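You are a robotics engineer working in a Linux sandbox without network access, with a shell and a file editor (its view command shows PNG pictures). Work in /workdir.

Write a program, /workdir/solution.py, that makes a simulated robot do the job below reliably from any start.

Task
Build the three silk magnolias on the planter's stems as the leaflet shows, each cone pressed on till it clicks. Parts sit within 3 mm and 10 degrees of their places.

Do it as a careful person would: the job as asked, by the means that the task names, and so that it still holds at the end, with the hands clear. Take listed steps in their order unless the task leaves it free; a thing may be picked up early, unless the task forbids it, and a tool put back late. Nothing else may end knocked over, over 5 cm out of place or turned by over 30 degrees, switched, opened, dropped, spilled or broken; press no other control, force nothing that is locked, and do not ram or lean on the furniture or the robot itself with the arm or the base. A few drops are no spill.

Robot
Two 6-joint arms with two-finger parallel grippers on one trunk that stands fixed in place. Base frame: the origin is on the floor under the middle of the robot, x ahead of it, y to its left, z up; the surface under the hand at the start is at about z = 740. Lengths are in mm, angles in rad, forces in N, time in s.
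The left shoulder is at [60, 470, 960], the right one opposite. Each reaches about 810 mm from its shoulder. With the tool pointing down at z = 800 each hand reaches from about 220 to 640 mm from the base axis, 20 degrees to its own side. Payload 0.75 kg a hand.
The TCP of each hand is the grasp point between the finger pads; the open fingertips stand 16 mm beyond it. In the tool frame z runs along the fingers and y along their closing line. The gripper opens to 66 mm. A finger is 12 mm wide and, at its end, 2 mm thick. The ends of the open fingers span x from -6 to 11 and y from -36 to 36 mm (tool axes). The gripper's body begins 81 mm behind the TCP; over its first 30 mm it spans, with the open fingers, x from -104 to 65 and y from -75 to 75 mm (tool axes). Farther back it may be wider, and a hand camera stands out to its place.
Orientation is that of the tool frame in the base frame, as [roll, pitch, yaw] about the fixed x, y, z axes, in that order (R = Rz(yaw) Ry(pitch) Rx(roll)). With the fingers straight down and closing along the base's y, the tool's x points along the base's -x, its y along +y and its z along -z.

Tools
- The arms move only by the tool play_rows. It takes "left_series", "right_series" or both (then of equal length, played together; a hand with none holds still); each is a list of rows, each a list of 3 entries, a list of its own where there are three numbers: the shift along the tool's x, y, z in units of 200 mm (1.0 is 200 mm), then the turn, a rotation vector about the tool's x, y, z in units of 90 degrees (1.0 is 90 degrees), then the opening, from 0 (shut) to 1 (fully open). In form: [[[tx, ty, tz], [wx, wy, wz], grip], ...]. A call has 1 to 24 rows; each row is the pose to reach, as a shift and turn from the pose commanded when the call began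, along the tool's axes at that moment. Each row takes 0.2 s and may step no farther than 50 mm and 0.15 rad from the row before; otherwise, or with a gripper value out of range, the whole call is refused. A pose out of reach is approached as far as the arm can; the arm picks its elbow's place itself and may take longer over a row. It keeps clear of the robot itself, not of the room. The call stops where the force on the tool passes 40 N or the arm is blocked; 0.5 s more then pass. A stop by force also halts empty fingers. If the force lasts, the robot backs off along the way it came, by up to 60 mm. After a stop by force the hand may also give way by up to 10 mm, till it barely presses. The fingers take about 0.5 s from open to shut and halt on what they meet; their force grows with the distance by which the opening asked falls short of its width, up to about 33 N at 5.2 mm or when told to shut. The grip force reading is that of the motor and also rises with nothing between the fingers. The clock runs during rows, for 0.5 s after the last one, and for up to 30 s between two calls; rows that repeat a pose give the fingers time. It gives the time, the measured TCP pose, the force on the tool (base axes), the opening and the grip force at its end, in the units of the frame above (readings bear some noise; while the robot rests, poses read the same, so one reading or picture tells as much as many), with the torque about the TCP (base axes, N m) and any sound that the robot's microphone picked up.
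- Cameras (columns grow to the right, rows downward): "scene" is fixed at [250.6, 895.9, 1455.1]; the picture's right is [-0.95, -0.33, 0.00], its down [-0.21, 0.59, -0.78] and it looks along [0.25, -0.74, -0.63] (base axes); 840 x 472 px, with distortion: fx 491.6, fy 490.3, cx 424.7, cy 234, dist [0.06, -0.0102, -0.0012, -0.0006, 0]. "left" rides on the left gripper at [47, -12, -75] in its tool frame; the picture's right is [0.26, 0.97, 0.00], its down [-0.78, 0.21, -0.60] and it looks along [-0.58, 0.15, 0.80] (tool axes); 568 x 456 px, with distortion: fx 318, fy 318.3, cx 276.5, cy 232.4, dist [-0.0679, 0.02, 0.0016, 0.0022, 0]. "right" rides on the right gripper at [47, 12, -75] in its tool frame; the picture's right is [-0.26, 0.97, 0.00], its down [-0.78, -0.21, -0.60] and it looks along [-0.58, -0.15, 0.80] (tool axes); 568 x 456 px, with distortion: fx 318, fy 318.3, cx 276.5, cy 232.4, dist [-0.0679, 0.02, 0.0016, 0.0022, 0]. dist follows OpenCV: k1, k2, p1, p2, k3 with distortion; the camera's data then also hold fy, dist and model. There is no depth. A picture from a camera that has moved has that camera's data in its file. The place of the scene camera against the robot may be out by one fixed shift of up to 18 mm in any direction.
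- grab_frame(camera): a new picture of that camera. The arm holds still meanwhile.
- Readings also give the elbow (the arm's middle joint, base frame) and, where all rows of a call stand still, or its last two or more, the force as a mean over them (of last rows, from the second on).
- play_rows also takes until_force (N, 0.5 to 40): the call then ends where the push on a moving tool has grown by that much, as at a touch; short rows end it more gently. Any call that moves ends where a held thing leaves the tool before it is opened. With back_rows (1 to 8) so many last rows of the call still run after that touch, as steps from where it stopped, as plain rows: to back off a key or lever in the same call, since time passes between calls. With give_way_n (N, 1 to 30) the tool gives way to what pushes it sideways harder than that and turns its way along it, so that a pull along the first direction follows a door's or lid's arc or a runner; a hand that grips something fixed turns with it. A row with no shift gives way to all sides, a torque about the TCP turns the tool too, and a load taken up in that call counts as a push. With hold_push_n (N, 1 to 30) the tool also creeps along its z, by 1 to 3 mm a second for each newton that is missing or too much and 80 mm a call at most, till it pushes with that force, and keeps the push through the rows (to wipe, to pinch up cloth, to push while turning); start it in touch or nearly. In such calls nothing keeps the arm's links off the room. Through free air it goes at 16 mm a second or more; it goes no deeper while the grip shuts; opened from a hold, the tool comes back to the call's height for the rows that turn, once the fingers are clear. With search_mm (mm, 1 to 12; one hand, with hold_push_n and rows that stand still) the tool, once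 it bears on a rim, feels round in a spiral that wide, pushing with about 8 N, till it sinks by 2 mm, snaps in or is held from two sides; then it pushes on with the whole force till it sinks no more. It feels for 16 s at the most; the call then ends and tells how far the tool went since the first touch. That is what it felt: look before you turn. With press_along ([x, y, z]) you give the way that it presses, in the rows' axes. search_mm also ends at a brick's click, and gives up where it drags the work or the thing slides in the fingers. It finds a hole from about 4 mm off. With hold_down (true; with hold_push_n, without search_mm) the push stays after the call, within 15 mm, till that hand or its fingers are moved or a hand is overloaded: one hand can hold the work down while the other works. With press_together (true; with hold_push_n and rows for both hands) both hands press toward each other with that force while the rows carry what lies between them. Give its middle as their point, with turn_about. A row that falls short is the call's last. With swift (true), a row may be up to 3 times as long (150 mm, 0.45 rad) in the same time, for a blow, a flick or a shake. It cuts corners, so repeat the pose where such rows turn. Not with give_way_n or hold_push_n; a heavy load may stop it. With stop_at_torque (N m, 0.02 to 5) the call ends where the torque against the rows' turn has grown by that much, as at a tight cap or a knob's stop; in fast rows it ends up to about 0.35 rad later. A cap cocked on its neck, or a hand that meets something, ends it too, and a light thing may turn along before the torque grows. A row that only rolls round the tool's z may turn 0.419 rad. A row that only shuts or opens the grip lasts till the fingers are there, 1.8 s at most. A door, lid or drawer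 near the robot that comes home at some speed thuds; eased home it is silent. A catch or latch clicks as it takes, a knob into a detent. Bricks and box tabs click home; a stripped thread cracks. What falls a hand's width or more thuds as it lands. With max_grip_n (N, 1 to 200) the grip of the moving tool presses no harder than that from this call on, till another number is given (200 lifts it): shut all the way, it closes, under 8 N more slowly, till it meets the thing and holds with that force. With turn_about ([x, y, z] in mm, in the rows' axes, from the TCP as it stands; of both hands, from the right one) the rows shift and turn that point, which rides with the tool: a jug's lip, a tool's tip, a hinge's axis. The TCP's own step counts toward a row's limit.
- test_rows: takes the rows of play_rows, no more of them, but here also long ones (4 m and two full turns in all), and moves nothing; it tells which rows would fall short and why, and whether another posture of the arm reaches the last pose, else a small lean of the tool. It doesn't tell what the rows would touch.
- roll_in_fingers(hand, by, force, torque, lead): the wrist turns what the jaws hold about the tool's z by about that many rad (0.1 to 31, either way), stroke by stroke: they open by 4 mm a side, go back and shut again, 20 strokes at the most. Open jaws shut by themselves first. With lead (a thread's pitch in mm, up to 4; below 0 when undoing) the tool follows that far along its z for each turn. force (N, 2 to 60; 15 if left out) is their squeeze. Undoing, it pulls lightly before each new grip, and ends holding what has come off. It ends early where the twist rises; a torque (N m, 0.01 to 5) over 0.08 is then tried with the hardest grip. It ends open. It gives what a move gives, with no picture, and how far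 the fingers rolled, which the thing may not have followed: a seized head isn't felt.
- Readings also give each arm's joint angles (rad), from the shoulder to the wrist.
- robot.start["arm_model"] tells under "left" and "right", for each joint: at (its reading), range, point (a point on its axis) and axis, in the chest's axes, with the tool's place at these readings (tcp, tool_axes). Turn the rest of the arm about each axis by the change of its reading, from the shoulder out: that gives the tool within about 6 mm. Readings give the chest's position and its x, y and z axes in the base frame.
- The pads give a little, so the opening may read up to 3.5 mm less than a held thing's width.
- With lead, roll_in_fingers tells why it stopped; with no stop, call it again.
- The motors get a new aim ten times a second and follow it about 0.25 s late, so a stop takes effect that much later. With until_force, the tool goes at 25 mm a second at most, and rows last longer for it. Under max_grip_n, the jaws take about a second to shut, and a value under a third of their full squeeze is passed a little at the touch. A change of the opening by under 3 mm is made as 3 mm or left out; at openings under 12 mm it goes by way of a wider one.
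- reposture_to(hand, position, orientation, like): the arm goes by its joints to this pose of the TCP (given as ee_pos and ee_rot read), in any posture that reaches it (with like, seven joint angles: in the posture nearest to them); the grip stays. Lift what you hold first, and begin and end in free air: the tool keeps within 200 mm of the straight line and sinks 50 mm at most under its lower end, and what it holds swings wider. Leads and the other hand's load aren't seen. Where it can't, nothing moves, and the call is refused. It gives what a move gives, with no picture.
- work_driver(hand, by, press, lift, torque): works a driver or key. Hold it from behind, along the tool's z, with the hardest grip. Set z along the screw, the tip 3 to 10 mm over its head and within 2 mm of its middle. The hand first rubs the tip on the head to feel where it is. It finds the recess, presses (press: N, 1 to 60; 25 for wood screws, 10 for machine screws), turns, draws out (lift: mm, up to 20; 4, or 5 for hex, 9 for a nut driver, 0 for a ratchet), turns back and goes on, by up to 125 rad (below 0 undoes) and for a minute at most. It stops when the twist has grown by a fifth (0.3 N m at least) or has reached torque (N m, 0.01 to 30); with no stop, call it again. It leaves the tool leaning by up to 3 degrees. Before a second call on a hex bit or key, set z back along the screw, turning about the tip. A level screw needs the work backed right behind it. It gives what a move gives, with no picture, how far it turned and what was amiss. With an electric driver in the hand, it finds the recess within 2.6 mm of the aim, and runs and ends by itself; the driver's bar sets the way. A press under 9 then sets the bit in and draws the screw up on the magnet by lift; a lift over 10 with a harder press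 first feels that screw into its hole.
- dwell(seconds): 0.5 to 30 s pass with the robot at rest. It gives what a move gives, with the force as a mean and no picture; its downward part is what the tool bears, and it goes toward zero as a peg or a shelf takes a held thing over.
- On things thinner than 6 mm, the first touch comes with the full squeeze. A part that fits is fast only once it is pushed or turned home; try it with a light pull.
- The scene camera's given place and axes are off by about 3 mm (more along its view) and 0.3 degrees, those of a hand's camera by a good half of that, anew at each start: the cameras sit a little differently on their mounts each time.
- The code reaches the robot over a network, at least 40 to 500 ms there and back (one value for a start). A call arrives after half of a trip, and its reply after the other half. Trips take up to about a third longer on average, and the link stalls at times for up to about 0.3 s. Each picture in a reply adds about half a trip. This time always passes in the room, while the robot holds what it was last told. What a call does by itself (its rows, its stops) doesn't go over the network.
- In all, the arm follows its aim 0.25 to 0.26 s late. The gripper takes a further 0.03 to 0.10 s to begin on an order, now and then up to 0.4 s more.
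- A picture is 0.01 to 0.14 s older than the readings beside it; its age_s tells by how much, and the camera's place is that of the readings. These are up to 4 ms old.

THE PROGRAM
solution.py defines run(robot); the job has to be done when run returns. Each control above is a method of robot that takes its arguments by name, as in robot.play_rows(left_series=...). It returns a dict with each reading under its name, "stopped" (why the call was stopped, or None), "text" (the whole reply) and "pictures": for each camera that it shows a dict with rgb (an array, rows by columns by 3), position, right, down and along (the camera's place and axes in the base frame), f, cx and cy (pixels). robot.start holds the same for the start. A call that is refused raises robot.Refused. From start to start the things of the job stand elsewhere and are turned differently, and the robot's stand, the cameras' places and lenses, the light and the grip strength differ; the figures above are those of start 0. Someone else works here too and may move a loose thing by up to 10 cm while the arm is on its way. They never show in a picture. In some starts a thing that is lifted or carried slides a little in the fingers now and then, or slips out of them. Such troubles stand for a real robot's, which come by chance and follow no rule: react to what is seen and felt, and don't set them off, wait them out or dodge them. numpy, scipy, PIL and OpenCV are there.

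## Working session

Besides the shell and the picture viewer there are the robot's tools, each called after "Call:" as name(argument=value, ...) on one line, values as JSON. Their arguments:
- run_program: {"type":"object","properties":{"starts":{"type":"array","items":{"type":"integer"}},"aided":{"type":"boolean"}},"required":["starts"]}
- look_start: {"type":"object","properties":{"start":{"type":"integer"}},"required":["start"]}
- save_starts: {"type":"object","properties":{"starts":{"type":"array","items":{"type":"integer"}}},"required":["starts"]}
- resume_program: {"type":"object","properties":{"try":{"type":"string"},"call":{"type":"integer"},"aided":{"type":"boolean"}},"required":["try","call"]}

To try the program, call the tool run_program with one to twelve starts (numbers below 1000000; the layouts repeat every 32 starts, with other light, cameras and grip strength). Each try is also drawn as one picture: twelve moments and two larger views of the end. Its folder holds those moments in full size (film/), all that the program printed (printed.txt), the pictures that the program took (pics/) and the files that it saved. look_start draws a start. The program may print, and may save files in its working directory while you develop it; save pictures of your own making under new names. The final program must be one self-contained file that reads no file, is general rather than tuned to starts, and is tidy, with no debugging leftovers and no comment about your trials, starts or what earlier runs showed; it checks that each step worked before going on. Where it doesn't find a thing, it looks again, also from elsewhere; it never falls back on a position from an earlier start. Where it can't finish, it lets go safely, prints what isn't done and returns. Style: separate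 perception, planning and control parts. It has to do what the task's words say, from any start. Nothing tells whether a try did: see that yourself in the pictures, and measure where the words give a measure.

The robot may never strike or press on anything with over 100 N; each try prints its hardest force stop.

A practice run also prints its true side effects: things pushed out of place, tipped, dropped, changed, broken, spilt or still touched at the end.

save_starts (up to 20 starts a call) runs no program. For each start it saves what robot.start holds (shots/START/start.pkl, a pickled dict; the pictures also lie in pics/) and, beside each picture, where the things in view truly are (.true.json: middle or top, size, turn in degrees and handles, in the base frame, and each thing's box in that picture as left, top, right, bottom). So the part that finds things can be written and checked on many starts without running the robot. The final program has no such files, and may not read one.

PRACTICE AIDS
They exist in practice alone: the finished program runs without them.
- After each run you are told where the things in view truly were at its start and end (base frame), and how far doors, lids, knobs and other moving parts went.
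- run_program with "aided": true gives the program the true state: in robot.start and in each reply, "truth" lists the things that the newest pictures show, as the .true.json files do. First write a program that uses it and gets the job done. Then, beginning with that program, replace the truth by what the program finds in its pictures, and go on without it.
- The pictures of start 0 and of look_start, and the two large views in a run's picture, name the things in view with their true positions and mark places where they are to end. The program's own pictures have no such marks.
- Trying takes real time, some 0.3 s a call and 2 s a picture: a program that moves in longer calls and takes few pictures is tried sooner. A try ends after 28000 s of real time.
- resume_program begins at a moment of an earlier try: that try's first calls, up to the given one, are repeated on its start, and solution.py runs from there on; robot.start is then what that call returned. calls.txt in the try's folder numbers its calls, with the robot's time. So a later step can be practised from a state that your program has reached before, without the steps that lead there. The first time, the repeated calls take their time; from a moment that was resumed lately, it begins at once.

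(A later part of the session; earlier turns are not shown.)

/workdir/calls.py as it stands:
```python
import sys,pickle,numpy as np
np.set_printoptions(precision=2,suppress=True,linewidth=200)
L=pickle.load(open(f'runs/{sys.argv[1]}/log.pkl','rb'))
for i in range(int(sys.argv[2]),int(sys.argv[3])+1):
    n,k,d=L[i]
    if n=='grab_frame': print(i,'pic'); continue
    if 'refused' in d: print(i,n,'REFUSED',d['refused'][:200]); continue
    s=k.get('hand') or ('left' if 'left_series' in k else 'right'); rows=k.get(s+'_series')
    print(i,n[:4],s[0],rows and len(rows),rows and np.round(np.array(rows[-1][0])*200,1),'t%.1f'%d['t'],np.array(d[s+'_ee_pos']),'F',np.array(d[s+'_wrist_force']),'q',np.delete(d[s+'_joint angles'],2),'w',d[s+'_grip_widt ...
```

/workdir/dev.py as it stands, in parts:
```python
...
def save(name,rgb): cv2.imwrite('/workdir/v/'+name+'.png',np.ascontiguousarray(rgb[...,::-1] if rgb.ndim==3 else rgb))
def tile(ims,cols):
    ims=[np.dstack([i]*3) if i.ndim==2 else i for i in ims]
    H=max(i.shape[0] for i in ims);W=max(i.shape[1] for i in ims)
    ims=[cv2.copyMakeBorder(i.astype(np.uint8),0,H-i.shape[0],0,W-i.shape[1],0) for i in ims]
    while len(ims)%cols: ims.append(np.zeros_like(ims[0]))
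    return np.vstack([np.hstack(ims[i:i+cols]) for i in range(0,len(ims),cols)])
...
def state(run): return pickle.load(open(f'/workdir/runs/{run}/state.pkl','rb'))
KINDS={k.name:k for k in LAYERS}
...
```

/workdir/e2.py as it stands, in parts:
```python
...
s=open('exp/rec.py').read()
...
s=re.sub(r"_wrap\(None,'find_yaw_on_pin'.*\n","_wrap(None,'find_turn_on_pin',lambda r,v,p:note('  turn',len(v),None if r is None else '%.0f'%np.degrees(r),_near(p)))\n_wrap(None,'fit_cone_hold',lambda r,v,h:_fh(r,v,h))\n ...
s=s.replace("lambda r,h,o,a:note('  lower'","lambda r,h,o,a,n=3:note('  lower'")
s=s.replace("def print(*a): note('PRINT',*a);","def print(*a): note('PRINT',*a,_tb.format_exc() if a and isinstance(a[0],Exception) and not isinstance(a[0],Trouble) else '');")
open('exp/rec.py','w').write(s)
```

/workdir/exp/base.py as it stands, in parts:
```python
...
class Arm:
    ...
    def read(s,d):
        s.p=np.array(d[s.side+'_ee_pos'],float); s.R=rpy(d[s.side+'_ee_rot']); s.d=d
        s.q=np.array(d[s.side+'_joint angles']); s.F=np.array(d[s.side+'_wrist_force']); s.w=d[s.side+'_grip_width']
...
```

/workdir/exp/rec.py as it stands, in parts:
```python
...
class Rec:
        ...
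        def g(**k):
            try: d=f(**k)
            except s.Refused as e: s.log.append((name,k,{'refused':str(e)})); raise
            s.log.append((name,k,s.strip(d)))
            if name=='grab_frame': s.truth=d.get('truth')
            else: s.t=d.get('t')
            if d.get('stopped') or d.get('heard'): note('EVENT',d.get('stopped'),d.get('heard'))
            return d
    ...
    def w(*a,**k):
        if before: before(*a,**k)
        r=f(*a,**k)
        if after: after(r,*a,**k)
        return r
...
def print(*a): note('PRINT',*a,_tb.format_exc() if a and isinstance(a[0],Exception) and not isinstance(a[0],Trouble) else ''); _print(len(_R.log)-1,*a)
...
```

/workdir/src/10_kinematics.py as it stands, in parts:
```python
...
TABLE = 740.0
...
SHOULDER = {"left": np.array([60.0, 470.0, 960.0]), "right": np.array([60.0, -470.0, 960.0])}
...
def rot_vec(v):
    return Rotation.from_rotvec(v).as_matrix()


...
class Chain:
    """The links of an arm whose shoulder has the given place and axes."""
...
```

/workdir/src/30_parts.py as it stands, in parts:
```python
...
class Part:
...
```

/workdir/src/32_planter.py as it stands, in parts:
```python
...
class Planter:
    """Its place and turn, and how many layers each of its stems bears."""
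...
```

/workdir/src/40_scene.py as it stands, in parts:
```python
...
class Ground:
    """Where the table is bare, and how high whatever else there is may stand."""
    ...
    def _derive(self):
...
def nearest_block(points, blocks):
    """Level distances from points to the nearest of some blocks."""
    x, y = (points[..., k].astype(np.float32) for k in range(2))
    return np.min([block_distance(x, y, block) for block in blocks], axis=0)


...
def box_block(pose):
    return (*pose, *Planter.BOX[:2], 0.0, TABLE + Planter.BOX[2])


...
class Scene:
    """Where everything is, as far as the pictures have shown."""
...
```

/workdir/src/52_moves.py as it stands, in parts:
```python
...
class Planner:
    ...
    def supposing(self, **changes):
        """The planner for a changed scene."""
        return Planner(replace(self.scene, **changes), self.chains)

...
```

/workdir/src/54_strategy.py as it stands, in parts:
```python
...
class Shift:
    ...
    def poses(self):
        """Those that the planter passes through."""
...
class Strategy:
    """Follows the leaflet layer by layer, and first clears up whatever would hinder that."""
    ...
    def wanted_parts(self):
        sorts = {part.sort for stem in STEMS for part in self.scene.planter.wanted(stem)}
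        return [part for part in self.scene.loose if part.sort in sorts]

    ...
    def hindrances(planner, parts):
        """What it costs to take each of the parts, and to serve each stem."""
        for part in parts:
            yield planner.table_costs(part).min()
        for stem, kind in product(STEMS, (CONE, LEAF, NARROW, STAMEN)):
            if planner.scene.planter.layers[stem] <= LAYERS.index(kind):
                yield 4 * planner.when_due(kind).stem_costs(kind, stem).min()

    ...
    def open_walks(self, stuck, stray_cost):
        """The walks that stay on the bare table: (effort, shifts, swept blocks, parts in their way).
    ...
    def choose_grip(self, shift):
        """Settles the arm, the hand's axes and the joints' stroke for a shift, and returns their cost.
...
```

Call:
run_program(starts=[3,14,26,23,0,5,2,6], aided=true)

```text
start 3: the program ran to its end; ended at 1121 s after 685 calls; force stops 2, the hardest at 40 N; side effects: none; picture: runs/021_start3/film.png
truly, at the start (base frame, mm): stem planter middle [605.0, -78.0, 847.0], turned -106.0 degrees; leaf pair middle [571.0, 153.0, 746.0], turned -49.0 degrees; wide petal ring middle [458.0, 295.0, 751.0], turned 90.0 degrees; narrow petal ring middle [341.0, -261.0, 756.0], turned -84.0 degrees; stamen ring middle [396.0, -148.0, 745.0], turned -54.0 degrees; leaf pair middle [620.0, -292.0, 746.0], turned -168.0 degrees; wide petal ring middle [414.0, 160.0, 751.0], turned -76.0 degrees; narrow petal ring middle [552.0, -431.0, 756.0], turned 55.0 degrees; stamen ring middle [329.0, -85.0, 745.0], turned -88.0 degrees; leaf pair middle [760.0, -372.0, 746.0], turned 38.0 degrees; wide petal ring middle [596.0, 280.0, 751.0], turned 6.0 degrees; narrow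 petal ring middle [471.0, -307.0, 756.0], turned -19.0 degrees; stamen ring middle [396.0, 30.0, 745.0], turned 140.0 degrees; flower cone middle [449.0, -201.0, 748.0], turned -166.0 degrees; flower cone middle [424.0, -82.0, 748.0], turned -118.0 degrees; flower cone middle [489.0, -27.0, 748.0], turned 103.0 degrees
truly, at the end (base frame, mm): stem planter middle [587.0, -70.0, 847.0], turned -97.0 degrees; leaf pair middle [603.0, 52.0, 861.0], turned -98.0 degrees; wide petal ring middle [603.0, 51.0, 878.0], turned -98.0 degrees; narrow petal ring middle [570.0, -192.0, 895.0], turned 139.0 degrees; stamen ring middle [587.0, -70.0, 941.0], turned 23.0 degrees; leaf pair middle [571.0, -193.0, 861.0], turned -96.0 degrees; wide petal ring middle [586.0, -71.0, 923.0], turned -158.0 degrees; narrow petal ring middle [586.0, -70.0, 940.0], turned 143.0 degrees; stamen ring middle [603.0, 52.0, 896.0], turned 156.0 degrees; leaf pair middle [587.0, -71.0, 906.0], turned 83.0 degrees; wide petal ring middle [572.0, -194.0, 878.0], turned -38.0 degrees; narrow petal ring middle [602.0, 53.0, 895.0], turned 139.0 degrees; stamen ring middle [571.0, -193.0, 896.0], turned 105.0 degrees; flower cone middle [587.0, -70.0, 959.0], turned -50.0 degrees; flower cone middle [571.0, -193.0, 914.0], turned -108.0 degrees; flower cone middle [603.0, 53.0, 914.0], turned 142.0 degrees
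56 the left arm was stopped: stopped in row 24 (left hand): the force on the tool passed its limit at 40 N (the readings are from after the stop); the commanded pose is now the measured one
105 the leaf pair isn't where it was
367 the narrow petal ring sits too far askew in the fingers
481 the stamen ring sticks on the pin
564 the right arm was stopped: stopped in row 1 (right hand): the force on the tool passed its limit at 40 N (the readings are from after the stop); the commanded pose is now the measured one
639 the cone isn't where it was

start 14: the program ran to its end; ended at 1339 s after 713 calls; force stops 2, the hardest at 40 N; side effects: none; picture: runs/021_start14/film.png
truly, at the start (base frame, mm): stem planter middle [513.0, -22.0, 847.0], turned -5.0 degrees; leaf pair middle [552.0, 298.0, 746.0], turned 20.0 degrees; wide petal ring middle [393.0, 436.0, 751.0], turned -100.0 degrees; narrow petal ring middle [305.0, -248.0, 756.0], turned 40.0 degrees; stamen ring middle [595.0, 213.0, 745.0], turned 92.0 degrees; leaf pair middle [433.0, -133.0, 746.0], turned 167.0 degrees; wide petal ring middle [373.0, 253.0, 751.0], turned 100.0 degrees; narrow petal ring middle [439.0, -255.0, 756.0], turned 15.0 degrees; stamen ring middle [357.0, 89.0, 745.0], turned -28.0 degrees; leaf pair middle [625.0, -236.0, 746.0], turned -56.0 degrees; wide petal ring middle [630.0, 432.0, 751.0], turned -148.0 degrees; narrow petal ring middle [296.0, -73.0, 756.0], turned -2.0 degrees; stamen ring middle [586.0, 84.0, 745.0], turned -172.0 degrees; flower cone middle [287.0, 132.0, 748.0], turned 49.0 degrees; flower cone middle [643.0, 213.0, 748.0], turned 179.0 degrees; flower cone middle [494.0, 92.0, 748.0], turned -101.0 degrees
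truly, at the end (base frame, mm): stem planter middle [494.0, -43.0, 847.0], turned -28.0 degrees; leaf pair middle [495.0, -44.0, 906.0], turned -27.0 degrees; wide petal ring middle [386.0, 15.0, 878.0], turned 33.0 degrees; narrow petal ring middle [383.0, 13.0, 895.0], turned -146.0 degrees; stamen ring middle [384.0, 14.0, 896.0], turned 62.0 degrees; leaf pair middle [604.0, -101.0, 861.0], turned 153.0 degrees; wide petal ring middle [495.0, -45.0, 923.0], turned -82.0 degrees; narrow petal ring middle [494.0, -44.0, 940.0], turned -149.0 degrees; stamen ring middle [495.0, -43.0, 941.0], turned 36.0 degrees; leaf pair middle [384.0, 14.0, 861.0], turned -28.0 degrees; wide petal ring middle [605.0, -100.0, 878.0], turned 33.0 degrees; narrow petal ring middle [604.0, -102.0, 895.0], turned -84.0 degrees; stamen ring middle [604.0, -101.0, 896.0], turned 156.0 degrees; flower cone middle [385.0, 14.0, 915.0], turned -161.0 degrees; flower cone middle [604.0, -101.0, 914.0], turned -142.0 degrees; flower cone middle [494.0, -43.0, 959.0], turned 135.0 degrees
86 the right arm was stopped: stopped in row 14 (right hand): the force on the tool passed its limit at 40 N (the readings are from after the stop); the commanded pose is now the measured one
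117 the right arm was stopped: stopped in row 11 (right hand): the force on the tool passed its limit at 40 N (the readings are from after the stop); the commanded pose is now the measured one

start 26: the program ran to its end; ended at 1768 s after 837 calls; force stops 1, the hardest at 40 N; side effects: none; picture: runs/021_start26/film.png
truly, at the start (base frame, mm): stem planter middle [583.0, 118.0, 847.0], turned 112.0 degrees; leaf pair middle [509.0, 307.0, 746.0], turned -5.0 degrees; wide petal ring middle [406.0, 445.0, 751.0], turned -88.0 degrees; narrow petal ring middle [361.0, -285.0, 756.0], turned 130.0 degrees; stamen ring middle [285.0, -120.0, 745.0], turned 153.0 degrees; leaf pair middle [491.0, -124.0, 746.0], turned -64.0 degrees; wide petal ring middle [310.0, 212.0, 751.0], turned 113.0 degrees; narrow petal ring middle [531.0, -299.0, 756.0], turned -104.0 degrees; stamen ring middle [345.0, -120.0, 745.0], turned 56.0 degrees; leaf pair middle [681.0, -191.0, 746.0], turned -79.0 degrees; wide petal ring middle [547.0, 425.0, 751.0], turned 151.0 degrees; narrow petal ring middle [378.0, -22.0, 756.0], turned -82.0 degrees; stamen ring middle [300.0, 1.0, 745.0], turned 29.0 degrees; flower cone middle [437.0, 152.0, 748.0], turned 89.0 degrees; flower cone middle [590.0, -83.0, 748.0], turned -6.0 degrees; flower cone middle [441.0, 106.0, 748.0], turned -147.0 degrees
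truly, at the end (base frame, mm): stem planter middle [524.0, 116.0, 847.0], turned 110.0 degrees; leaf pair middle [481.0, 232.0, 861.0], turned -71.0 degrees; wide petal ring middle [482.0, 234.0, 878.0], turned 50.0 degrees; narrow petal ring middle [567.0, -1.0, 895.0], turned -72.0 degrees; stamen ring middle [566.0, 1.0, 896.0], turned -37.0 degrees; leaf pair middle [567.0, 0.0, 861.0], turned -73.0 degrees; wide petal ring middle [524.0, 115.0, 923.0], turned -69.0 degrees; narrow petal ring middle [525.0, 116.0, 940.0], turned -5.0 degrees; stamen ring middle [523.0, 116.0, 941.0], turned 96.0 degrees; leaf pair middle [524.0, 116.0, 906.0], turned 111.0 degrees; wide petal ring middle [565.0, -1.0, 878.0], turned -138.0 degrees; narrow petal ring middle [482.0, 232.0, 895.0], turned -10.0 degrees; stamen ring middle [481.0, 232.0, 896.0], turned 111.0 degrees; flower cone middle [567.0, 0.0, 914.0], turned -92.0 degrees; flower cone middle [524.0, 116.0, 959.0], turned 177.0 degrees; flower cone middle [481.0, 233.0, 914.0], turned 49.0 degrees
86 the left arm was stopped: stopped in row 14 (left hand): the force on the tool passed its limit at 40 N (the readings are from after the stop); the commanded pose is now the measured one
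196 the left arm was stopped: stopped in row 11 (left hand): the held thing left the tool; the commanded pose is now the measured one
346 the fingers missed the leaf pair
349 the leaf pair isn't where it was
489 a pin doesn't show through the hole

start 23: the program ran to its end; ended at 978 s after 491 calls; force stops 0; side effects: none; picture: runs/021_start23/film.png
truly, at the start (base frame, mm): stem planter middle [572.0, 5.0, 847.0], turned -62.0 degrees; leaf pair middle [574.0, 203.0, 746.0], turned 179.0 degrees; wide petal ring middle [344.0, 333.0, 751.0], turned -85.0 degrees; narrow petal ring middle [370.0, -275.0, 756.0], turned 46.0 degrees; stamen ring middle [401.0, 10.0, 745.0], turned -15.0 degrees; leaf pair middle [506.0, -217.0, 746.0], turned 116.0 degrees; wide petal ring middle [352.0, 131.0, 751.0], turned -64.0 degrees; narrow petal ring middle [500.0, -371.0, 756.0], turned -75.0 degrees; stamen ring middle [277.0, -293.0, 745.0], turned -55.0 degrees; leaf pair middle [730.0, -330.0, 746.0], turned 122.0 degrees; wide petal ring middle [602.0, 315.0, 751.0], turned -88.0 degrees; narrow petal ring middle [373.0, -111.0, 756.0], turned -84.0 degrees; stamen ring middle [294.0, -147.0, 745.0], turned -18.0 degrees; flower cone middle [349.0, -44.0, 748.0], turned 178.0 degrees; flower cone middle [349.0, -363.0, 748.0], turned -50.0 degrees; flower cone middle [344.0, -184.0, 748.0], turned -25.0 degrees
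truly, at the end (base frame, mm): stem planter middle [556.0, 29.0, 847.0], turned -61.0 degrees; leaf pair middle [496.0, 137.0, 861.0], turned -63.0 degrees; wide petal ring middle [497.0, 139.0, 878.0], turned 57.0 degrees; narrow petal ring middle [615.0, -80.0, 895.0], turned -122.0 degrees; stamen ring middle [497.0, 138.0, 896.0], turned -41.0 degrees; leaf pair middle [556.0, 29.0, 906.0], turned -62.0 degrees; wide petal ring middle [554.0, 29.0, 923.0], turned 178.0 degrees; narrow petal ring middle [554.0, 28.0, 940.0], turned 177.0 degrees; stamen ring middle [616.0, -79.0, 896.0], turned 144.0 degrees; leaf pair middle [616.0, -79.0, 861.0], turned 119.0 degrees; wide petal ring middle [614.0, -79.0, 878.0], turned 179.0 degrees; narrow petal ring middle [497.0, 136.0, 895.0], turned -61.0 degrees; stamen ring middle [555.0, 29.0, 941.0], turned 8.0 degrees; flower cone middle [496.0, 138.0, 914.0], turned 71.0 degrees; flower cone middle [556.0, 29.0, 959.0], turned -162.0 degrees; flower cone middle [615.0, -80.0, 914.0], turned -118.0 degrees

start 0: the program ran to its end; ended at 728 s after 386 calls; force stops 0; side effects: none; picture: runs/021_start0/film.png
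truly, at the start (base frame, mm): stem planter middle [612.0, 124.0, 847.0], turned 97.0 degrees; leaf pair middle [519.0, 245.0, 746.0], turned 89.0 degrees; wide petal ring middle [421.0, 450.0, 751.0], turned -94.0 degrees; narrow petal ring middle [391.0, -268.0, 756.0], turned -82.0 degrees; stamen ring middle [437.0, 128.0, 745.0], turned -171.0 degrees; leaf pair middle [590.0, -90.0, 746.0], turned -35.0 degrees; wide petal ring middle [369.0, 283.0, 751.0], turned 62.0 degrees; narrow petal ring middle [495.0, -246.0, 756.0], turned -7.0 degrees; stamen ring middle [398.0, 0.0, 745.0], turned -30.0 degrees; leaf pair middle [714.0, -250.0, 746.0], turned -125.0 degrees; wide petal ring middle [588.0, 424.0, 751.0], turned -160.0 degrees; narrow petal ring middle [399.0, -101.0, 756.0], turned -52.0 degrees; stamen ring middle [508.0, 130.0, 745.0], turned -80.0 degrees; flower cone middle [394.0, -187.0, 748.0], turned 179.0 degrees; flower cone middle [394.0, 140.0, 748.0], turned -50.0 degrees; flower cone middle [302.0, -269.0, 748.0], turned 89.0 degrees
truly, at the end (base frame, mm): stem planter middle [612.0, 124.0, 847.0], turned 97.0 degrees; leaf pair middle [598.0, 247.0, 861.0], turned 97.0 degrees; wide petal ring middle [599.0, 248.0, 878.0], turned 35.0 degrees; narrow petal ring middle [391.0, -268.0, 756.0], turned -82.0 degrees; stamen ring middle [437.0, 128.0, 745.0], turned -171.0 degrees; leaf pair middle [612.0, 124.0, 906.0], turned 96.0 degrees; wide petal ring middle [611.0, 123.0, 923.0], turned -145.0 degrees; narrow petal ring middle [613.0, 125.0, 940.0], turned 36.0 degrees; stamen ring middle [598.0, 247.0, 896.0], turned -10.0 degrees; leaf pair middle [714.0, -250.0, 746.0], turned -125.0 degrees; wide petal ring middle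 [588.0, 424.0, 751.0], turned -160.0 degrees; narrow petal ring middle [599.0, 247.0, 895.0], turned -26.0 degrees; stamen ring middle [612.0, 124.0, 941.0], turned -142.0 degrees; flower cone middle [612.0, 124.0, 959.0], turned 150.0 degrees; flower cone middle [598.0, 247.0, 914.0], turned 71.0 degrees; flower cone middle [302.0, -269.0, 748.0], turned 89.0 degrees
386 Not done: stem 1 still lacks: leaf pair, wide petal ring, narrow petal ring, stamen ring, cone

start 5: the program ran to its end; ended at 1048 s after 619 calls; force stops 1, the hardest at 40 N; side effects: none; picture: runs/021_start5/film.png
truly, at the start (base frame, mm): stem planter middle [520.0, 71.0, 847.0], turned -1.0 degrees; leaf pair middle [634.0, 276.0, 746.0], turned -113.0 degrees; wide petal ring middle [315.0, 432.0, 751.0], turned -146.0 degrees; narrow petal ring middle [319.0, -288.0, 756.0], turned -147.0 degrees; stamen ring middle [567.0, 178.0, 745.0], turned 83.0 degrees; leaf pair middle [597.0, -226.0, 746.0], turned 83.0 degrees; wide petal ring middle [350.0, 275.0, 751.0], turned -88.0 degrees; narrow petal ring middle [478.0, -218.0, 756.0], turned -95.0 degrees; stamen ring middle [545.0, 282.0, 745.0], turned 4.0 degrees; leaf pair middle [489.0, -311.0, 746.0], turned 161.0 degrees; wide petal ring middle [490.0, 424.0, 751.0], turned -101.0 degrees; narrow petal ring middle [354.0, -173.0, 756.0], turned -169.0 degrees; stamen ring middle [471.0, -18.0, 745.0], turned -51.0 degrees; flower cone middle [530.0, -10.0, 748.0], turned 156.0 degrees; flower cone middle [318.0, -79.0, 748.0], turned 107.0 degrees; flower cone middle [483.0, 189.0, 748.0], turned -39.0 degrees
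truly, at the end (base frame, mm): stem planter middle [486.0, 81.0, 847.0], turned 11.0 degrees; leaf pair middle [608.0, 105.0, 861.0], turned -171.0 degrees; wide petal ring middle [366.0, 57.0, 878.0], turned 10.0 degrees; narrow petal ring middle [606.0, 105.0, 895.0], turned -170.0 degrees; stamen ring middle [607.0, 105.0, 896.0], turned 74.0 degrees; leaf pair middle [486.0, 81.0, 906.0], turned -171.0 degrees; wide petal ring middle [486.0, 82.0, 923.0], turned 69.0 degrees; narrow petal ring middle [486.0, 79.0, 940.0], turned -49.0 degrees; stamen ring middle [364.0, 57.0, 896.0], turned 71.0 degrees; leaf pair middle [364.0, 57.0, 861.0], turned 10.0 degrees; wide petal ring middle [609.0, 105.0, 878.0], turned 9.0 degrees; narrow petal ring middle [366.0, 58.0, 895.0], turned 11.0 degrees; stamen ring middle [486.0, 80.0, 941.0], turned -69.0 degrees; flower cone middle [486.0, 81.0, 959.0], turned -91.0 degrees; flower cone middle [364.0, 57.0, 914.0], turned 165.0 degrees; flower cone middle [607.0, 105.0, 914.0], turned 123.0 degrees
87 the left arm was stopped: stopped in row 3 (left hand): the force on the tool passed its limit at 40 N (the readings are from after the stop); the commanded pose is now the measured one
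160 the leaf pair isn't where it was
173 the fingers missed the leaf pair

start 2: the program ran to its end; ended at 1345 s after 669 calls; force stops 0; side effects: none; picture: runs/021_start2/film.png
truly, at the start (base frame, mm): stem planter middle [519.0, -52.0, 847.0], turned -94.0 degrees; leaf pair middle [654.0, 104.0, 746.0], turned -66.0 degrees; wide petal ring middle [344.0, 343.0, 751.0], turned -84.0 degrees; narrow petal ring middle [336.0, -279.0, 756.0], turned -61.0 degrees; stamen ring middle [416.0, -102.0, 745.0], turned -79.0 degrees; leaf pair middle [498.0, -279.0, 746.0], turned 6.0 degrees; wide petal ring middle [358.0, 182.0, 751.0], turned -57.0 degrees; narrow petal ring middle [484.0, -410.0, 756.0], turned -114.0 degrees; stamen ring middle [289.0, -74.0, 745.0], turned 174.0 degrees; leaf pair middle [647.0, -254.0, 746.0], turned 103.0 degrees; wide petal ring middle [537.0, 202.0, 751.0], turned -172.0 degrees; narrow petal ring middle [316.0, -165.0, 756.0], turned 78.0 degrees; stamen ring middle [355.0, 78.0, 745.0], turned -78.0 degrees; flower cone middle [628.0, -35.0, 748.0], turned -147.0 degrees; flower cone middle [360.0, 12.0, 748.0], turned -30.0 degrees; flower cone middle [409.0, -47.0, 748.0], turned -73.0 degrees
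truly, at the end (base frame, mm): stem planter middle [485.0, -37.0, 847.0], turned -111.0 degrees; leaf pair middle [530.0, 78.0, 861.0], turned -111.0 degrees; wide petal ring middle [530.0, 80.0, 878.0], turned 67.0 degrees; narrow petal ring middle [440.0, -153.0, 895.0], turned -170.0 degrees; stamen ring middle [485.0, -37.0, 941.0], turned -71.0 degrees; leaf pair middle [441.0, -153.0, 861.0], turned -110.0 degrees; wide petal ring middle [486.0, -36.0, 923.0], turned 64.0 degrees; narrow petal ring middle [484.0, -36.0, 940.0], turned 128.0 degrees; stamen ring middle [441.0, -153.0, 896.0], turned -48.0 degrees; leaf pair middle [485.0, -37.0, 906.0], turned 67.0 degrees; wide petal ring middle [442.0, -153.0, 878.0], turned 13.0 degrees; narrow petal ring middle [530.0, 80.0, 895.0], turned 69.0 degrees; stamen ring middle [530.0, 78.0, 896.0], turned 166.0 degrees; flower cone middle [441.0, -153.0, 914.0], turned -29.0 degrees; flower cone middle [530.0, 79.0, 914.0], turned 67.0 degrees; flower cone middle [485.0, -37.0, 959.0], turned 126.0 degrees
353 the left arm was stopped: stopped in row 5 (left hand): the held thing left the tool; the commanded pose is now the measured one
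555 the cone or its neighbours lie otherwise than planned

start 6: the program ran to its end; ended at 952 s after 529 calls; force stops 0; side effects: none; picture: runs/021_start6/film.png
truly, at the start (base frame, mm): stem planter middle [523.0, 117.0, 847.0], turned 91.0 degrees; leaf pair middle [629.0, 257.0, 746.0], turned 119.0 degrees; wide petal ring middle [388.0, 446.0, 751.0], turned 89.0 degrees; narrow petal ring middle [378.0, -180.0, 756.0], turned 22.0 degrees; stamen ring middle [446.0, -12.0, 745.0], turned -35.0 degrees; leaf pair middle [521.0, -124.0, 746.0], turned 100.0 degrees; wide petal ring middle [362.0, 296.0, 751.0], turned -9.0 degrees; narrow petal ring middle [726.0, -260.0, 756.0], turned -74.0 degrees; stamen ring middle [306.0, -10.0, 745.0], turned -28.0 degrees; leaf pair middle [626.0, -208.0, 746.0], turned -84.0 degrees; wide petal ring middle [546.0, 433.0, 751.0], turned -8.0 degrees; narrow petal ring middle [407.0, 159.0, 756.0], turned -156.0 degrees; stamen ring middle [430.0, 37.0, 745.0], turned 98.0 degrees; flower cone middle [385.0, -17.0, 748.0], turned 117.0 degrees; flower cone middle [619.0, 52.0, 748.0], turned -30.0 degrees; flower cone middle [447.0, -285.0, 748.0], turned -41.0 degrees
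truly, at the end (base frame, mm): stem planter middle [483.0, 118.0, 847.0], turned 108.0 degrees; leaf pair middle [446.0, 235.0, 861.0], turned 107.0 degrees; wide petal ring middle [445.0, 234.0, 878.0], turned -134.0 degrees; narrow petal ring middle [520.0, 0.0, 895.0], turned 172.0 degrees; stamen ring middle [483.0, 117.0, 941.0], turned -92.0 degrees; leaf pair middle [483.0, 117.0, 906.0], turned -71.0 degrees; wide petal ring middle [484.0, 118.0, 923.0], turned 49.0 degrees; narrow petal ring middle [482.0, 117.0, 940.0], turned 168.0 degrees; stamen ring middle [446.0, 236.0, 896.0], turned 23.0 degrees; leaf pair middle [521.0, 0.0, 861.0], turned -71.0 degrees; wide petal ring middle [520.0, -2.0, 878.0], turned -132.0 degrees; narrow petal ring middle [446.0, 236.0, 895.0], turned 51.0 degrees; stamen ring middle [521.0, 0.0, 896.0], turned 145.0 degrees; flower cone middle [445.0, 236.0, 914.0], turned 32.0 degrees; flower cone middle [483.0, 118.0, 959.0], turned -130.0 degrees; flower cone middle [520.0, -1.0, 914.0], turned -95.0 degrees
485 the cone or its neighbours lie otherwise than planned
```

```bash
cd /workdir; export OMP_NUM_THREADS=1 OPENBLAS_NUM_THREADS=1; ls runs/021_start0 runs/021_start0/film; for s in 3 14 26 23 5; do echo == $s; grep "SHIFT\|shifted\| planter" runs/021_start$s/notes.txt | cut -c1-175 | head -12; done; python3 calls.py 021_start3 52 57| cut -c1-170;  python3 calls.py 021_start14 83 86| cut -c1-170; python3 calls.py 021_start26 83 86| cut -c1-170; python3 calls.py 021_start5 84 87| cut -c1-170
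```

```text
runs/021_start0:
calls.txt
film
film.png
log.pkl
notes.txt
pics
printed.txt
solution.py
state.pkl

runs/021_start0/film:
00_0s.png
01_24s.png
02_61s.png
03_94s.png
04_127s.png
05_185s.png
06_235s.png
07_326s.png
08_406s.png
09_501s.png
10_691s.png
11_728s.png
== 3
42 59 planter 18 [607.63 -75.04   1.3 ] 1326 0.83 [([605.0, -78.0, 847.0], -106.0, 0)]
42 59 SHIFT left 1 [-55.85  15.66   0.  ] [607.63 -75.04   1.3 ] [578.32 -63.8    1.51] stroke [-0.01 -0.04 -0.08 -0.29  0.42  0.23]
70 128 planter 4 [589.34 -66.95   1.45] 498 0.85 [([587.0, -70.0, 847.0], -97.0, 0)]
== 14
42 63 planter 18 [510.83 -19.77   3.07] 1214 0.84 [([513.0, -22.0, 847.0], -5.0, 0)]
42 63 SHIFT left 1 [-12.16  25.22   0.  ] [510.83 -19.77   3.07] [497.37  -5.47   2.98] stroke [ 0.01 -0.09  0.15  0.02 -0.06 -0.02]
58 119   shifted [507.06  -4.81   2.97]
69 146 planter 4 [506.85  -5.45   2.96] 514 0.85 [([509.0, -7.0, 847.0], -11.0, 0)]
69 146 SHIFT right -1 [-37.64 -44.13  -0.  ] [506.85  -5.45   2.96] [476.22 -25.55   2.76] stroke [-0.   -0.05 -0.06 -0.25  0.43  0.21]
101 242 planter 4 [503.47 -14.57   2.89] 528 0.87 [([505.0, -16.0, 847.0], -15.0, 0)]
101 242 SHIFT right -1 [-40.79 -41.23  -0.  ] [503.47 -14.57   2.89] [471.44 -32.35   2.68] stroke [ 0.02 -0.08 -0.01 -0.38  0.33  0.31]
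132 325 planter 4 [500.43 -20.09   2.84] 526 0.87 [([502.0, -22.0, 847.0], -18.0, 0)]
132 325 SHIFT right -1 [-12.5 -40.1  -0. ] [500.43 -20.09   2.84] [495.22 -41.99   2.68] stroke [-0.03 -0.03 -0.01 -0.08  0.21  0.03]
149 374   shifted [491.79 -41.63   2.67]
161 408 planter 4 [492.34 -41.4    2.67] 552 0.88 [([494.0, -43.0, 847.0], -28.0, 0)]
== 26
42 76 planter 18 [580.45 119.02   1.95] 1270 0.81 [([583.0, 118.0, 847.0], 112.0, 0)]
42 76 SHIFT left 1 [26.   32.98  0.  ] [580.45 119.02   1.95] [591.05 147.     1.82] stroke [ 0.09  0.02 -0.03 -0.06 -0.02  0.13]
59 140   shifted [596.01 145.44   1.79]
69 166 planter 4 [595.25 145.6    1.79] 540 0.87 [([598.0, 144.0, 847.0], 102.0, 0)]
69 166 SHIFT left -1 [-74.23 -16.31  -0.  ] [595.25 145.6    1.79] [555.86 131.9    1.5 ] stroke [-0.08 -0.06 -0.08 -0.61  0.36  0.51]
97 255 planter 4 [566.38 136.68   1.56] 548 0.89 [([569.0, 135.0, 847.0], 89.0, 0)]
97 255 SHIFT left 1 [-36.65 -20.52   0.  ] [566.38 136.68   1.56] [547.57 117.21   1.7 ] stroke [-0.08 -0.06  0.11  0.06 -0.01 -0.13]
115 295   shifted [544.   131.5    1.72]
126 325 planter 4 [543.16 131.19   1.74] 571 0.89 [([546.0, 130.0, 847.0], 99.0, 0)]
126 325 SHIFT left 1 [ 39.33 -14.75   0.  ] [543.16 131.19   1.74] [564.7  114.79   1.59] stroke [ 0.01  0.12 -0.2  -0.04  0.07  0.06]
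142 362   shifted [570.89 134.87   1.54]
153 391 planter 4 [569.47 134.83   1.54] 539 0.89 [([572.0, 133.0, 847.0], 88.0, 0)]
== 23
42 73 planter 18 [573.64   3.24   2.06] 1355 0.86 [([572.0, 5.0, 847.0], -62.0, 0)]
42 73 SHIFT left 1 [-13.25  24.66   0.  ] [573.64   3.24   2.06] [560.38  27.9    2.06] stroke [ 0.02 -0.08  0.14  0.01 -0.06  0.  ]
60 114   shifted [557.59  27.57   2.08]
71 143 planter 4 [557.36  27.05   2.07] 546 0.90 [([556.0, 29.0, 847.0], -61.0, 0)]
== 5
42 59 planter 18 [521.22  68.86  -0.02] 1215 0.87 [([520.0, 71.0, 847.0], -1.0, 0)]
42 59 SHIFT left -1 [-36.76 -20.31  -0.  ] [521.22  68.86  -0.02] [484.3   57.6    0.05] stroke [-0.09 -0.03  0.05  0.03 -0.04 -0.1 ]
60 120   shifted [487.32  59.32   0.04]
71 145 planter 4 [486.51  60.31   0.05] 557 0.88 [([486.0, 62.0, 847.0], 3.0, 0)]
71 145 SHIFT left 1 [-2.18 41.94  0.  ] [486.51  60.31   0.05] [486.89  82.83   0.21] stroke [ 0.04 -0.03 -0.03  0.24  0.18 -0.19]
98 214 planter 4 [486.7   78.55   0.19] 536 0.88 [([486.0, 81.0, 847.0], 11.0, 0)]
52 play l 3 [ 4.   0.6 -2.2] t90.3 [631.4  44.  906.9] F [ 15.1 -14.5 -13.6] q [ 0.72  0.93  0.83 -0.49  0.63 -2.45] w 5.8   
53 play l 3 [ 4.   0.6 -2.2] t91.5 [632.2  43.6 907.3] F [ 21.  -19.8 -13.7] q [ 0.72  0.93  0.83 -0.48  0.62 -2.45] w 5.8   
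54 play l 24 [-33.    4.4 -32.2] t96.9 [596.9  56.6 906.5] F [-3.8  2.5  1.3] q [ 0.72  0.91  0.74 -0.26  0.94 -2.64] w 5.8 stopped in row 24 (left hand): the force on th
55 play l 1 [ 15.5   1.7 -17.7] t97.7 [597.4  56.1 907.6] F [-11.5  10.  -12.2] q [ 0.72  0.91  0.74 -0.26  0.94 -2.64] w 5.6   
56 play l 1 [0. 0. 0.] t98.7 [600.4  54.2 916.3] F [ 2.  -1.6 -3.3] q [ 0.72  0.91  0.73 -0.27  0.94 -2.64] w 19.6   
57 play l 5 [ 21.9   1.6 -24.9] t100.3 [603.1  52.5 961.8] F [-8.2  8.3 -3.6] q [ 0.72  0.88  0.63 -0.26  1.01 -2.67] w 19.6   
83 play r 3 [ 4.2  0.3 -2.1] t200.6 [627.4 -39.8 908.8] F [  1.3   1.8 -15.9] q [0.58 0.9  0.87 0.45 0.57 2.59] w 5.8   
84 play r 24 [-29.9  -4.  -31.2] t203.9 [623.6 -60.2 904.8] F [-4.1 -2.6 -1.1] q [0.56 0.9  0.83 0.34 0.73 2.69] w 5.8 stopped in row 14 (right hand): the force on the to
85 play r 1 [ 16.8   0.2 -14.3] t204.8 [623.9 -59.8 904.7] F [16.2  7.7 -4.2] q [0.56 0.9  0.84 0.34 0.72 2.68] w 5.8   
86 play r 1 [0. 0. 0.] t205.9 [625.1 -58.1 911.8] F [18.9 11.4 -1.5] q [0.56 0.89 0.84 0.35 0.7  2.67] w 19.7   
83 play l 24 [ -7.4  18.6 -27.3] t221.4 [578.6   8.6 909.3] F [ 16.8 -17.5 -16.4] q [ 0.84  0.85  0.98 -0.72  0.61 -2.27] w 5.8   
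84 play l 15 [-17.1  22.2 -21. ] t225.0 [555.8   6.2 910.1] F [-1.5  1.5 -0.4] q [ 0.85  0.83  0.96 -0.53  0.72 -2.43] w 5.8 stopped in row 14 (left hand): the force on t
85 play l 1 [ 15.9   0.2 -12.6] t226.1 [555.8   6.2 910.1] F [ 5.7 -6.8 -7.6] q [ 0.85  0.83  0.96 -0.54  0.72 -2.42] w 5.8   
86 play l 1 [0. 0. 0.] t227.4 [556.5   6.5 911.8] F [ 5.8 -6.9 -5. ] q [ 0.85  0.83  0.96 -0.55  0.72 -2.42] w 19.6   
84 play l 23 [-23.  -18.4 -25.8] t192.8 [606.1 108.1 905.1] F [ 22.7 -12.2 -15.9] q [0.47 0.78 1.03 0.54 0.8  2.35] w 5.5   
85 play l 7 [-8.6 -7.6 -7.7] t193.9 [605.7 112.8 905.3] F [-2.6  0.9 -0.8] q [0.47 0.78 1.03 0.52 0.81 2.37] w 5.5 stopped in row 3 (left hand): the force on the tool pas
86 play l 1 [ 15.8  -0.7 -14.5] t194.7 [605.7 112.6 905.2] F [ 4.6 -0.6 -6.8] q [0.47 0.78 1.03 0.52 0.81 2.37] w 5.5   
87 play l 1 [0. 0. 0.] t195.7 [606.2 111.1 907.8] F [ 3.8 -1.3 -4.6] q [0.47 0.78 1.03 0.52 0.81 2.36] w 19.7   
```

```bash
cd /workdir; export OMP_NUM_THREADS=1 OPENBLAS_NUM_THREADS=1
cat > st.py <<'E'
exec(open('dev.py').read())
import warnings; warnings.simplefilter('ignore')
def scene_of(run,i=None):
    S=state(run)[0]; s0=S[min(S)]; s=S[i if i is not None else min(S)]; g=Ground(); n=g.wood.size
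    g.wood=np.unpackbits(s['wood'])[:n].reshape(g.wood.shape)>0; g.known=np.unpackbits(s['known'])[:n].reshape(g.wood.shape)>0; g._derive()
    sc=Scene(Planter(s['planter'][0].copy(),dict(s['planter'][1])),[Part(KINDS[k],p,o,a) for k,p,o,a in s['loose']],g,s0['planter'][0].copy())
    CH={k:Chain(SHOULDER[k]+e[12:15],rot_vec([*e[15:],0.0])) for k,e in s['errors'].items()}
    return sc,CH
E
cat > t9.py <<'E'
exec(open('st.py').read())
S,CH=scene_of('021_start0'); st=Strategy(S,CH); print(S.planter.pose)
parts=st.wanted_parts(); print(np.array(list(st.hindrances(st.alone,parts))))
W=sorted(st.open_walks([],4.0),key=lambda w:w[0]); print(len(W))
for e,sh,sw,bl in W:
    if len(sh)>1: continue
    c=max(st.hindrances(st.alone.supposing(planter=sh[-1].outcome),[]))
    if c<14: print('%.1f'%e,sh[0].stem,sh[0].way,sh[0].poses[-1]-S.home,[str(b)[:4] for b in bl],'%.1f'%c,'grip %.1f'%st.choose_grip(sh[0]),sh[0].side,sh[0].stroke[:3])
E
python3 t9.py | head -40; grep "MOVE\|SHIFT\|PRINT\|planter" runs/021_start26/notes.txt | cut -c1-130 | sed -n 10,60p
```

```text
[609.71 127.39   1.69]
[ 0.61  0.17  0.2   0.13  0.24  0.06  0.07  0.1   0.08  0.1   1.54  0.06  0.06  0.05  0.14  3.87 16.29   inf   inf  1.54  0.85  0.71  0.69  0.99  1.54  1.57  1.41]
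0
153 391 planter 4 [569.47 134.83   1.54] 539 0.89 [([572.0, 133.0, 847.0], 88.0, 0)]
154 400 SHIFT left 1 [-36.98 -19.92   0.  ] [569.47 134.83   1.54] [550.35 115.68   1.69] stroke [-0.08 -0.07  0.11  0.06 -0.01 -0
183 466 planter 4 [544.85 130.36   1.73] 566 0.88 [([547.0, 129.0, 847.0], 99.0, 0)]
183 466 SHIFT left 1 [ 39.17 -15.15   0.  ] [544.85 130.36   1.73] [566.21 113.74   1.58] stroke [ 0.01  0.12 -0.2  -0.04  0.07  0
196 494 PRINT the left arm was stopped: stopped in row 11 (left hand): the held thing left the tool; the commanded pose is now the
211 533 planter 4 [552.83 133.2    1.66] 573 0.90 [([556.0, 132.0, 847.0], 95.0, 0)]
211 533 SHIFT left 1 [-34.28 -24.27   0.  ] [552.83 133.2    1.66] [536.18 111.85   1.81] stroke [-0.08 -0.05  0.09  0.04 -0.02 -0
239 600 planter 4 [531.11 124.66   1.83] 570 0.91 [([534.0, 123.0, 847.0], 105.0, 0)]
240 606 MOVE cone [588. -82.] right [ 5. 30.] -> [ 320. -190.] 6.4
256 642 MOVE leaf pair [506. 309.] left [145. -10.] -> [350. 335.] 4.7
270 670 MOVE leaf pair [349. 336.] left [25. 25.] -> 1 0.5
290 711 MOVE leaf pair [ 488. -122.] right [130.  35.] -> -1 2.7
319 759 MOVE leaf pair [ 678. -190.] right [90. 30.] -> [335.  80.] 6.9
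339 813 MOVE leaf pair [335.  80.] left [70. 25.] -> 0 0.6
346 826 PRINT the fingers missed the leaf pair 
347 828 MOVE leaf pair [335.  82.] left [245.  25.] -> 0 0.7
349 833 PRINT the leaf pair isn't where it was 
353 849 MOVE leaf pair [393.  30.] left [255.  25.] -> 0 2.7
376 896 MOVE wide petal ring [402. 448.] left [205.  25.] -> 1 0.4
395 933 MOVE wide petal ring [545. 426.] left [290.  35.] -> -1 3.2
452 1026 MOVE pink wide petal ring [307. 212.] left [135.  25.] -> 0 0.4
489 1083 PRINT a pin doesn't show through the hole 
504 1122 planter 4 [520.51 117.63   1.92] 259 0.86 [([524.0, 116.0, 847.0], 110.0, 0)]
504 1122 MOVE pink wide petal ring [635. 454.] left [175.  25.] -> 0 0.6
526 1162 MOVE narrow petal ring [374. -19.] left [300.  25.] -> 1 0.6
551 1217 MOVE narrow petal ring [ 359. -285.] right [220.  35.] -> -1 1.8
595 1285 MOVE pink narrow petal ring [ 529. -297.] right [185. -10.] -> [410. -40.] 4.9
613 1325 MOVE pink narrow petal ring [411. -40.] left [240.  25.] -> 0 0.6
638 1374 MOVE stamen ring [298.   3.] left [225.  25.] -> 1 0.7
663 1424 MOVE stamen ring [ 282. -118.] right [240.  35.] -> -1 2.0
694 1479 MOVE stamen ring [ 342. -119.] left [310.  30.] -> 0 1.0
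723 1528 MOVE cone [438. 108.] left [  0. -45.] -> 1 4.4
752 1585 MOVE cone [434. 154.] left [285.  40.] -> [335. -25.] 13.2
767 1626 MOVE cone [335. -26.] right [  0. -40.] -> -1 2.7
793 1679 MOVE cone [ 321. -190.] right [0. 5.] -> [365. -40.] 11.0
808 1712 MOVE cone [365. -39.] left [  0. -40.] -> 0 2.8
```

```bash
cd /workdir; export OMP_NUM_THREADS=1 OPENBLAS_NUM_THREADS=1
cat > t9.py <<'E'
exec(open('st.py').read())
ims=[]
for run in ('021_start0','021_start26','021_start3','021_start23'):
    S,CH=scene_of(run); g=S.ground
    im=np.zeros(g.wood.shape+(3,),np.uint8); im[...,0]=120*g.wood+100*g.level; im[...,1]=120*g.wood+60*g.known; im[...,2]=np.clip((g.height-TABLE)*4,0,255)
    im[nearest_block(g.grid,[box_block(S.planter.pose)])<=0]//=2
    ims.append(cv2.resize(im[::-1,::-1],None,fx=2.5,fy=2.5,interpolation=cv2.INTER_NEAREST))
save('a',tile(ims,2))
E
python3 t9.py
```

```text
(no output)
```

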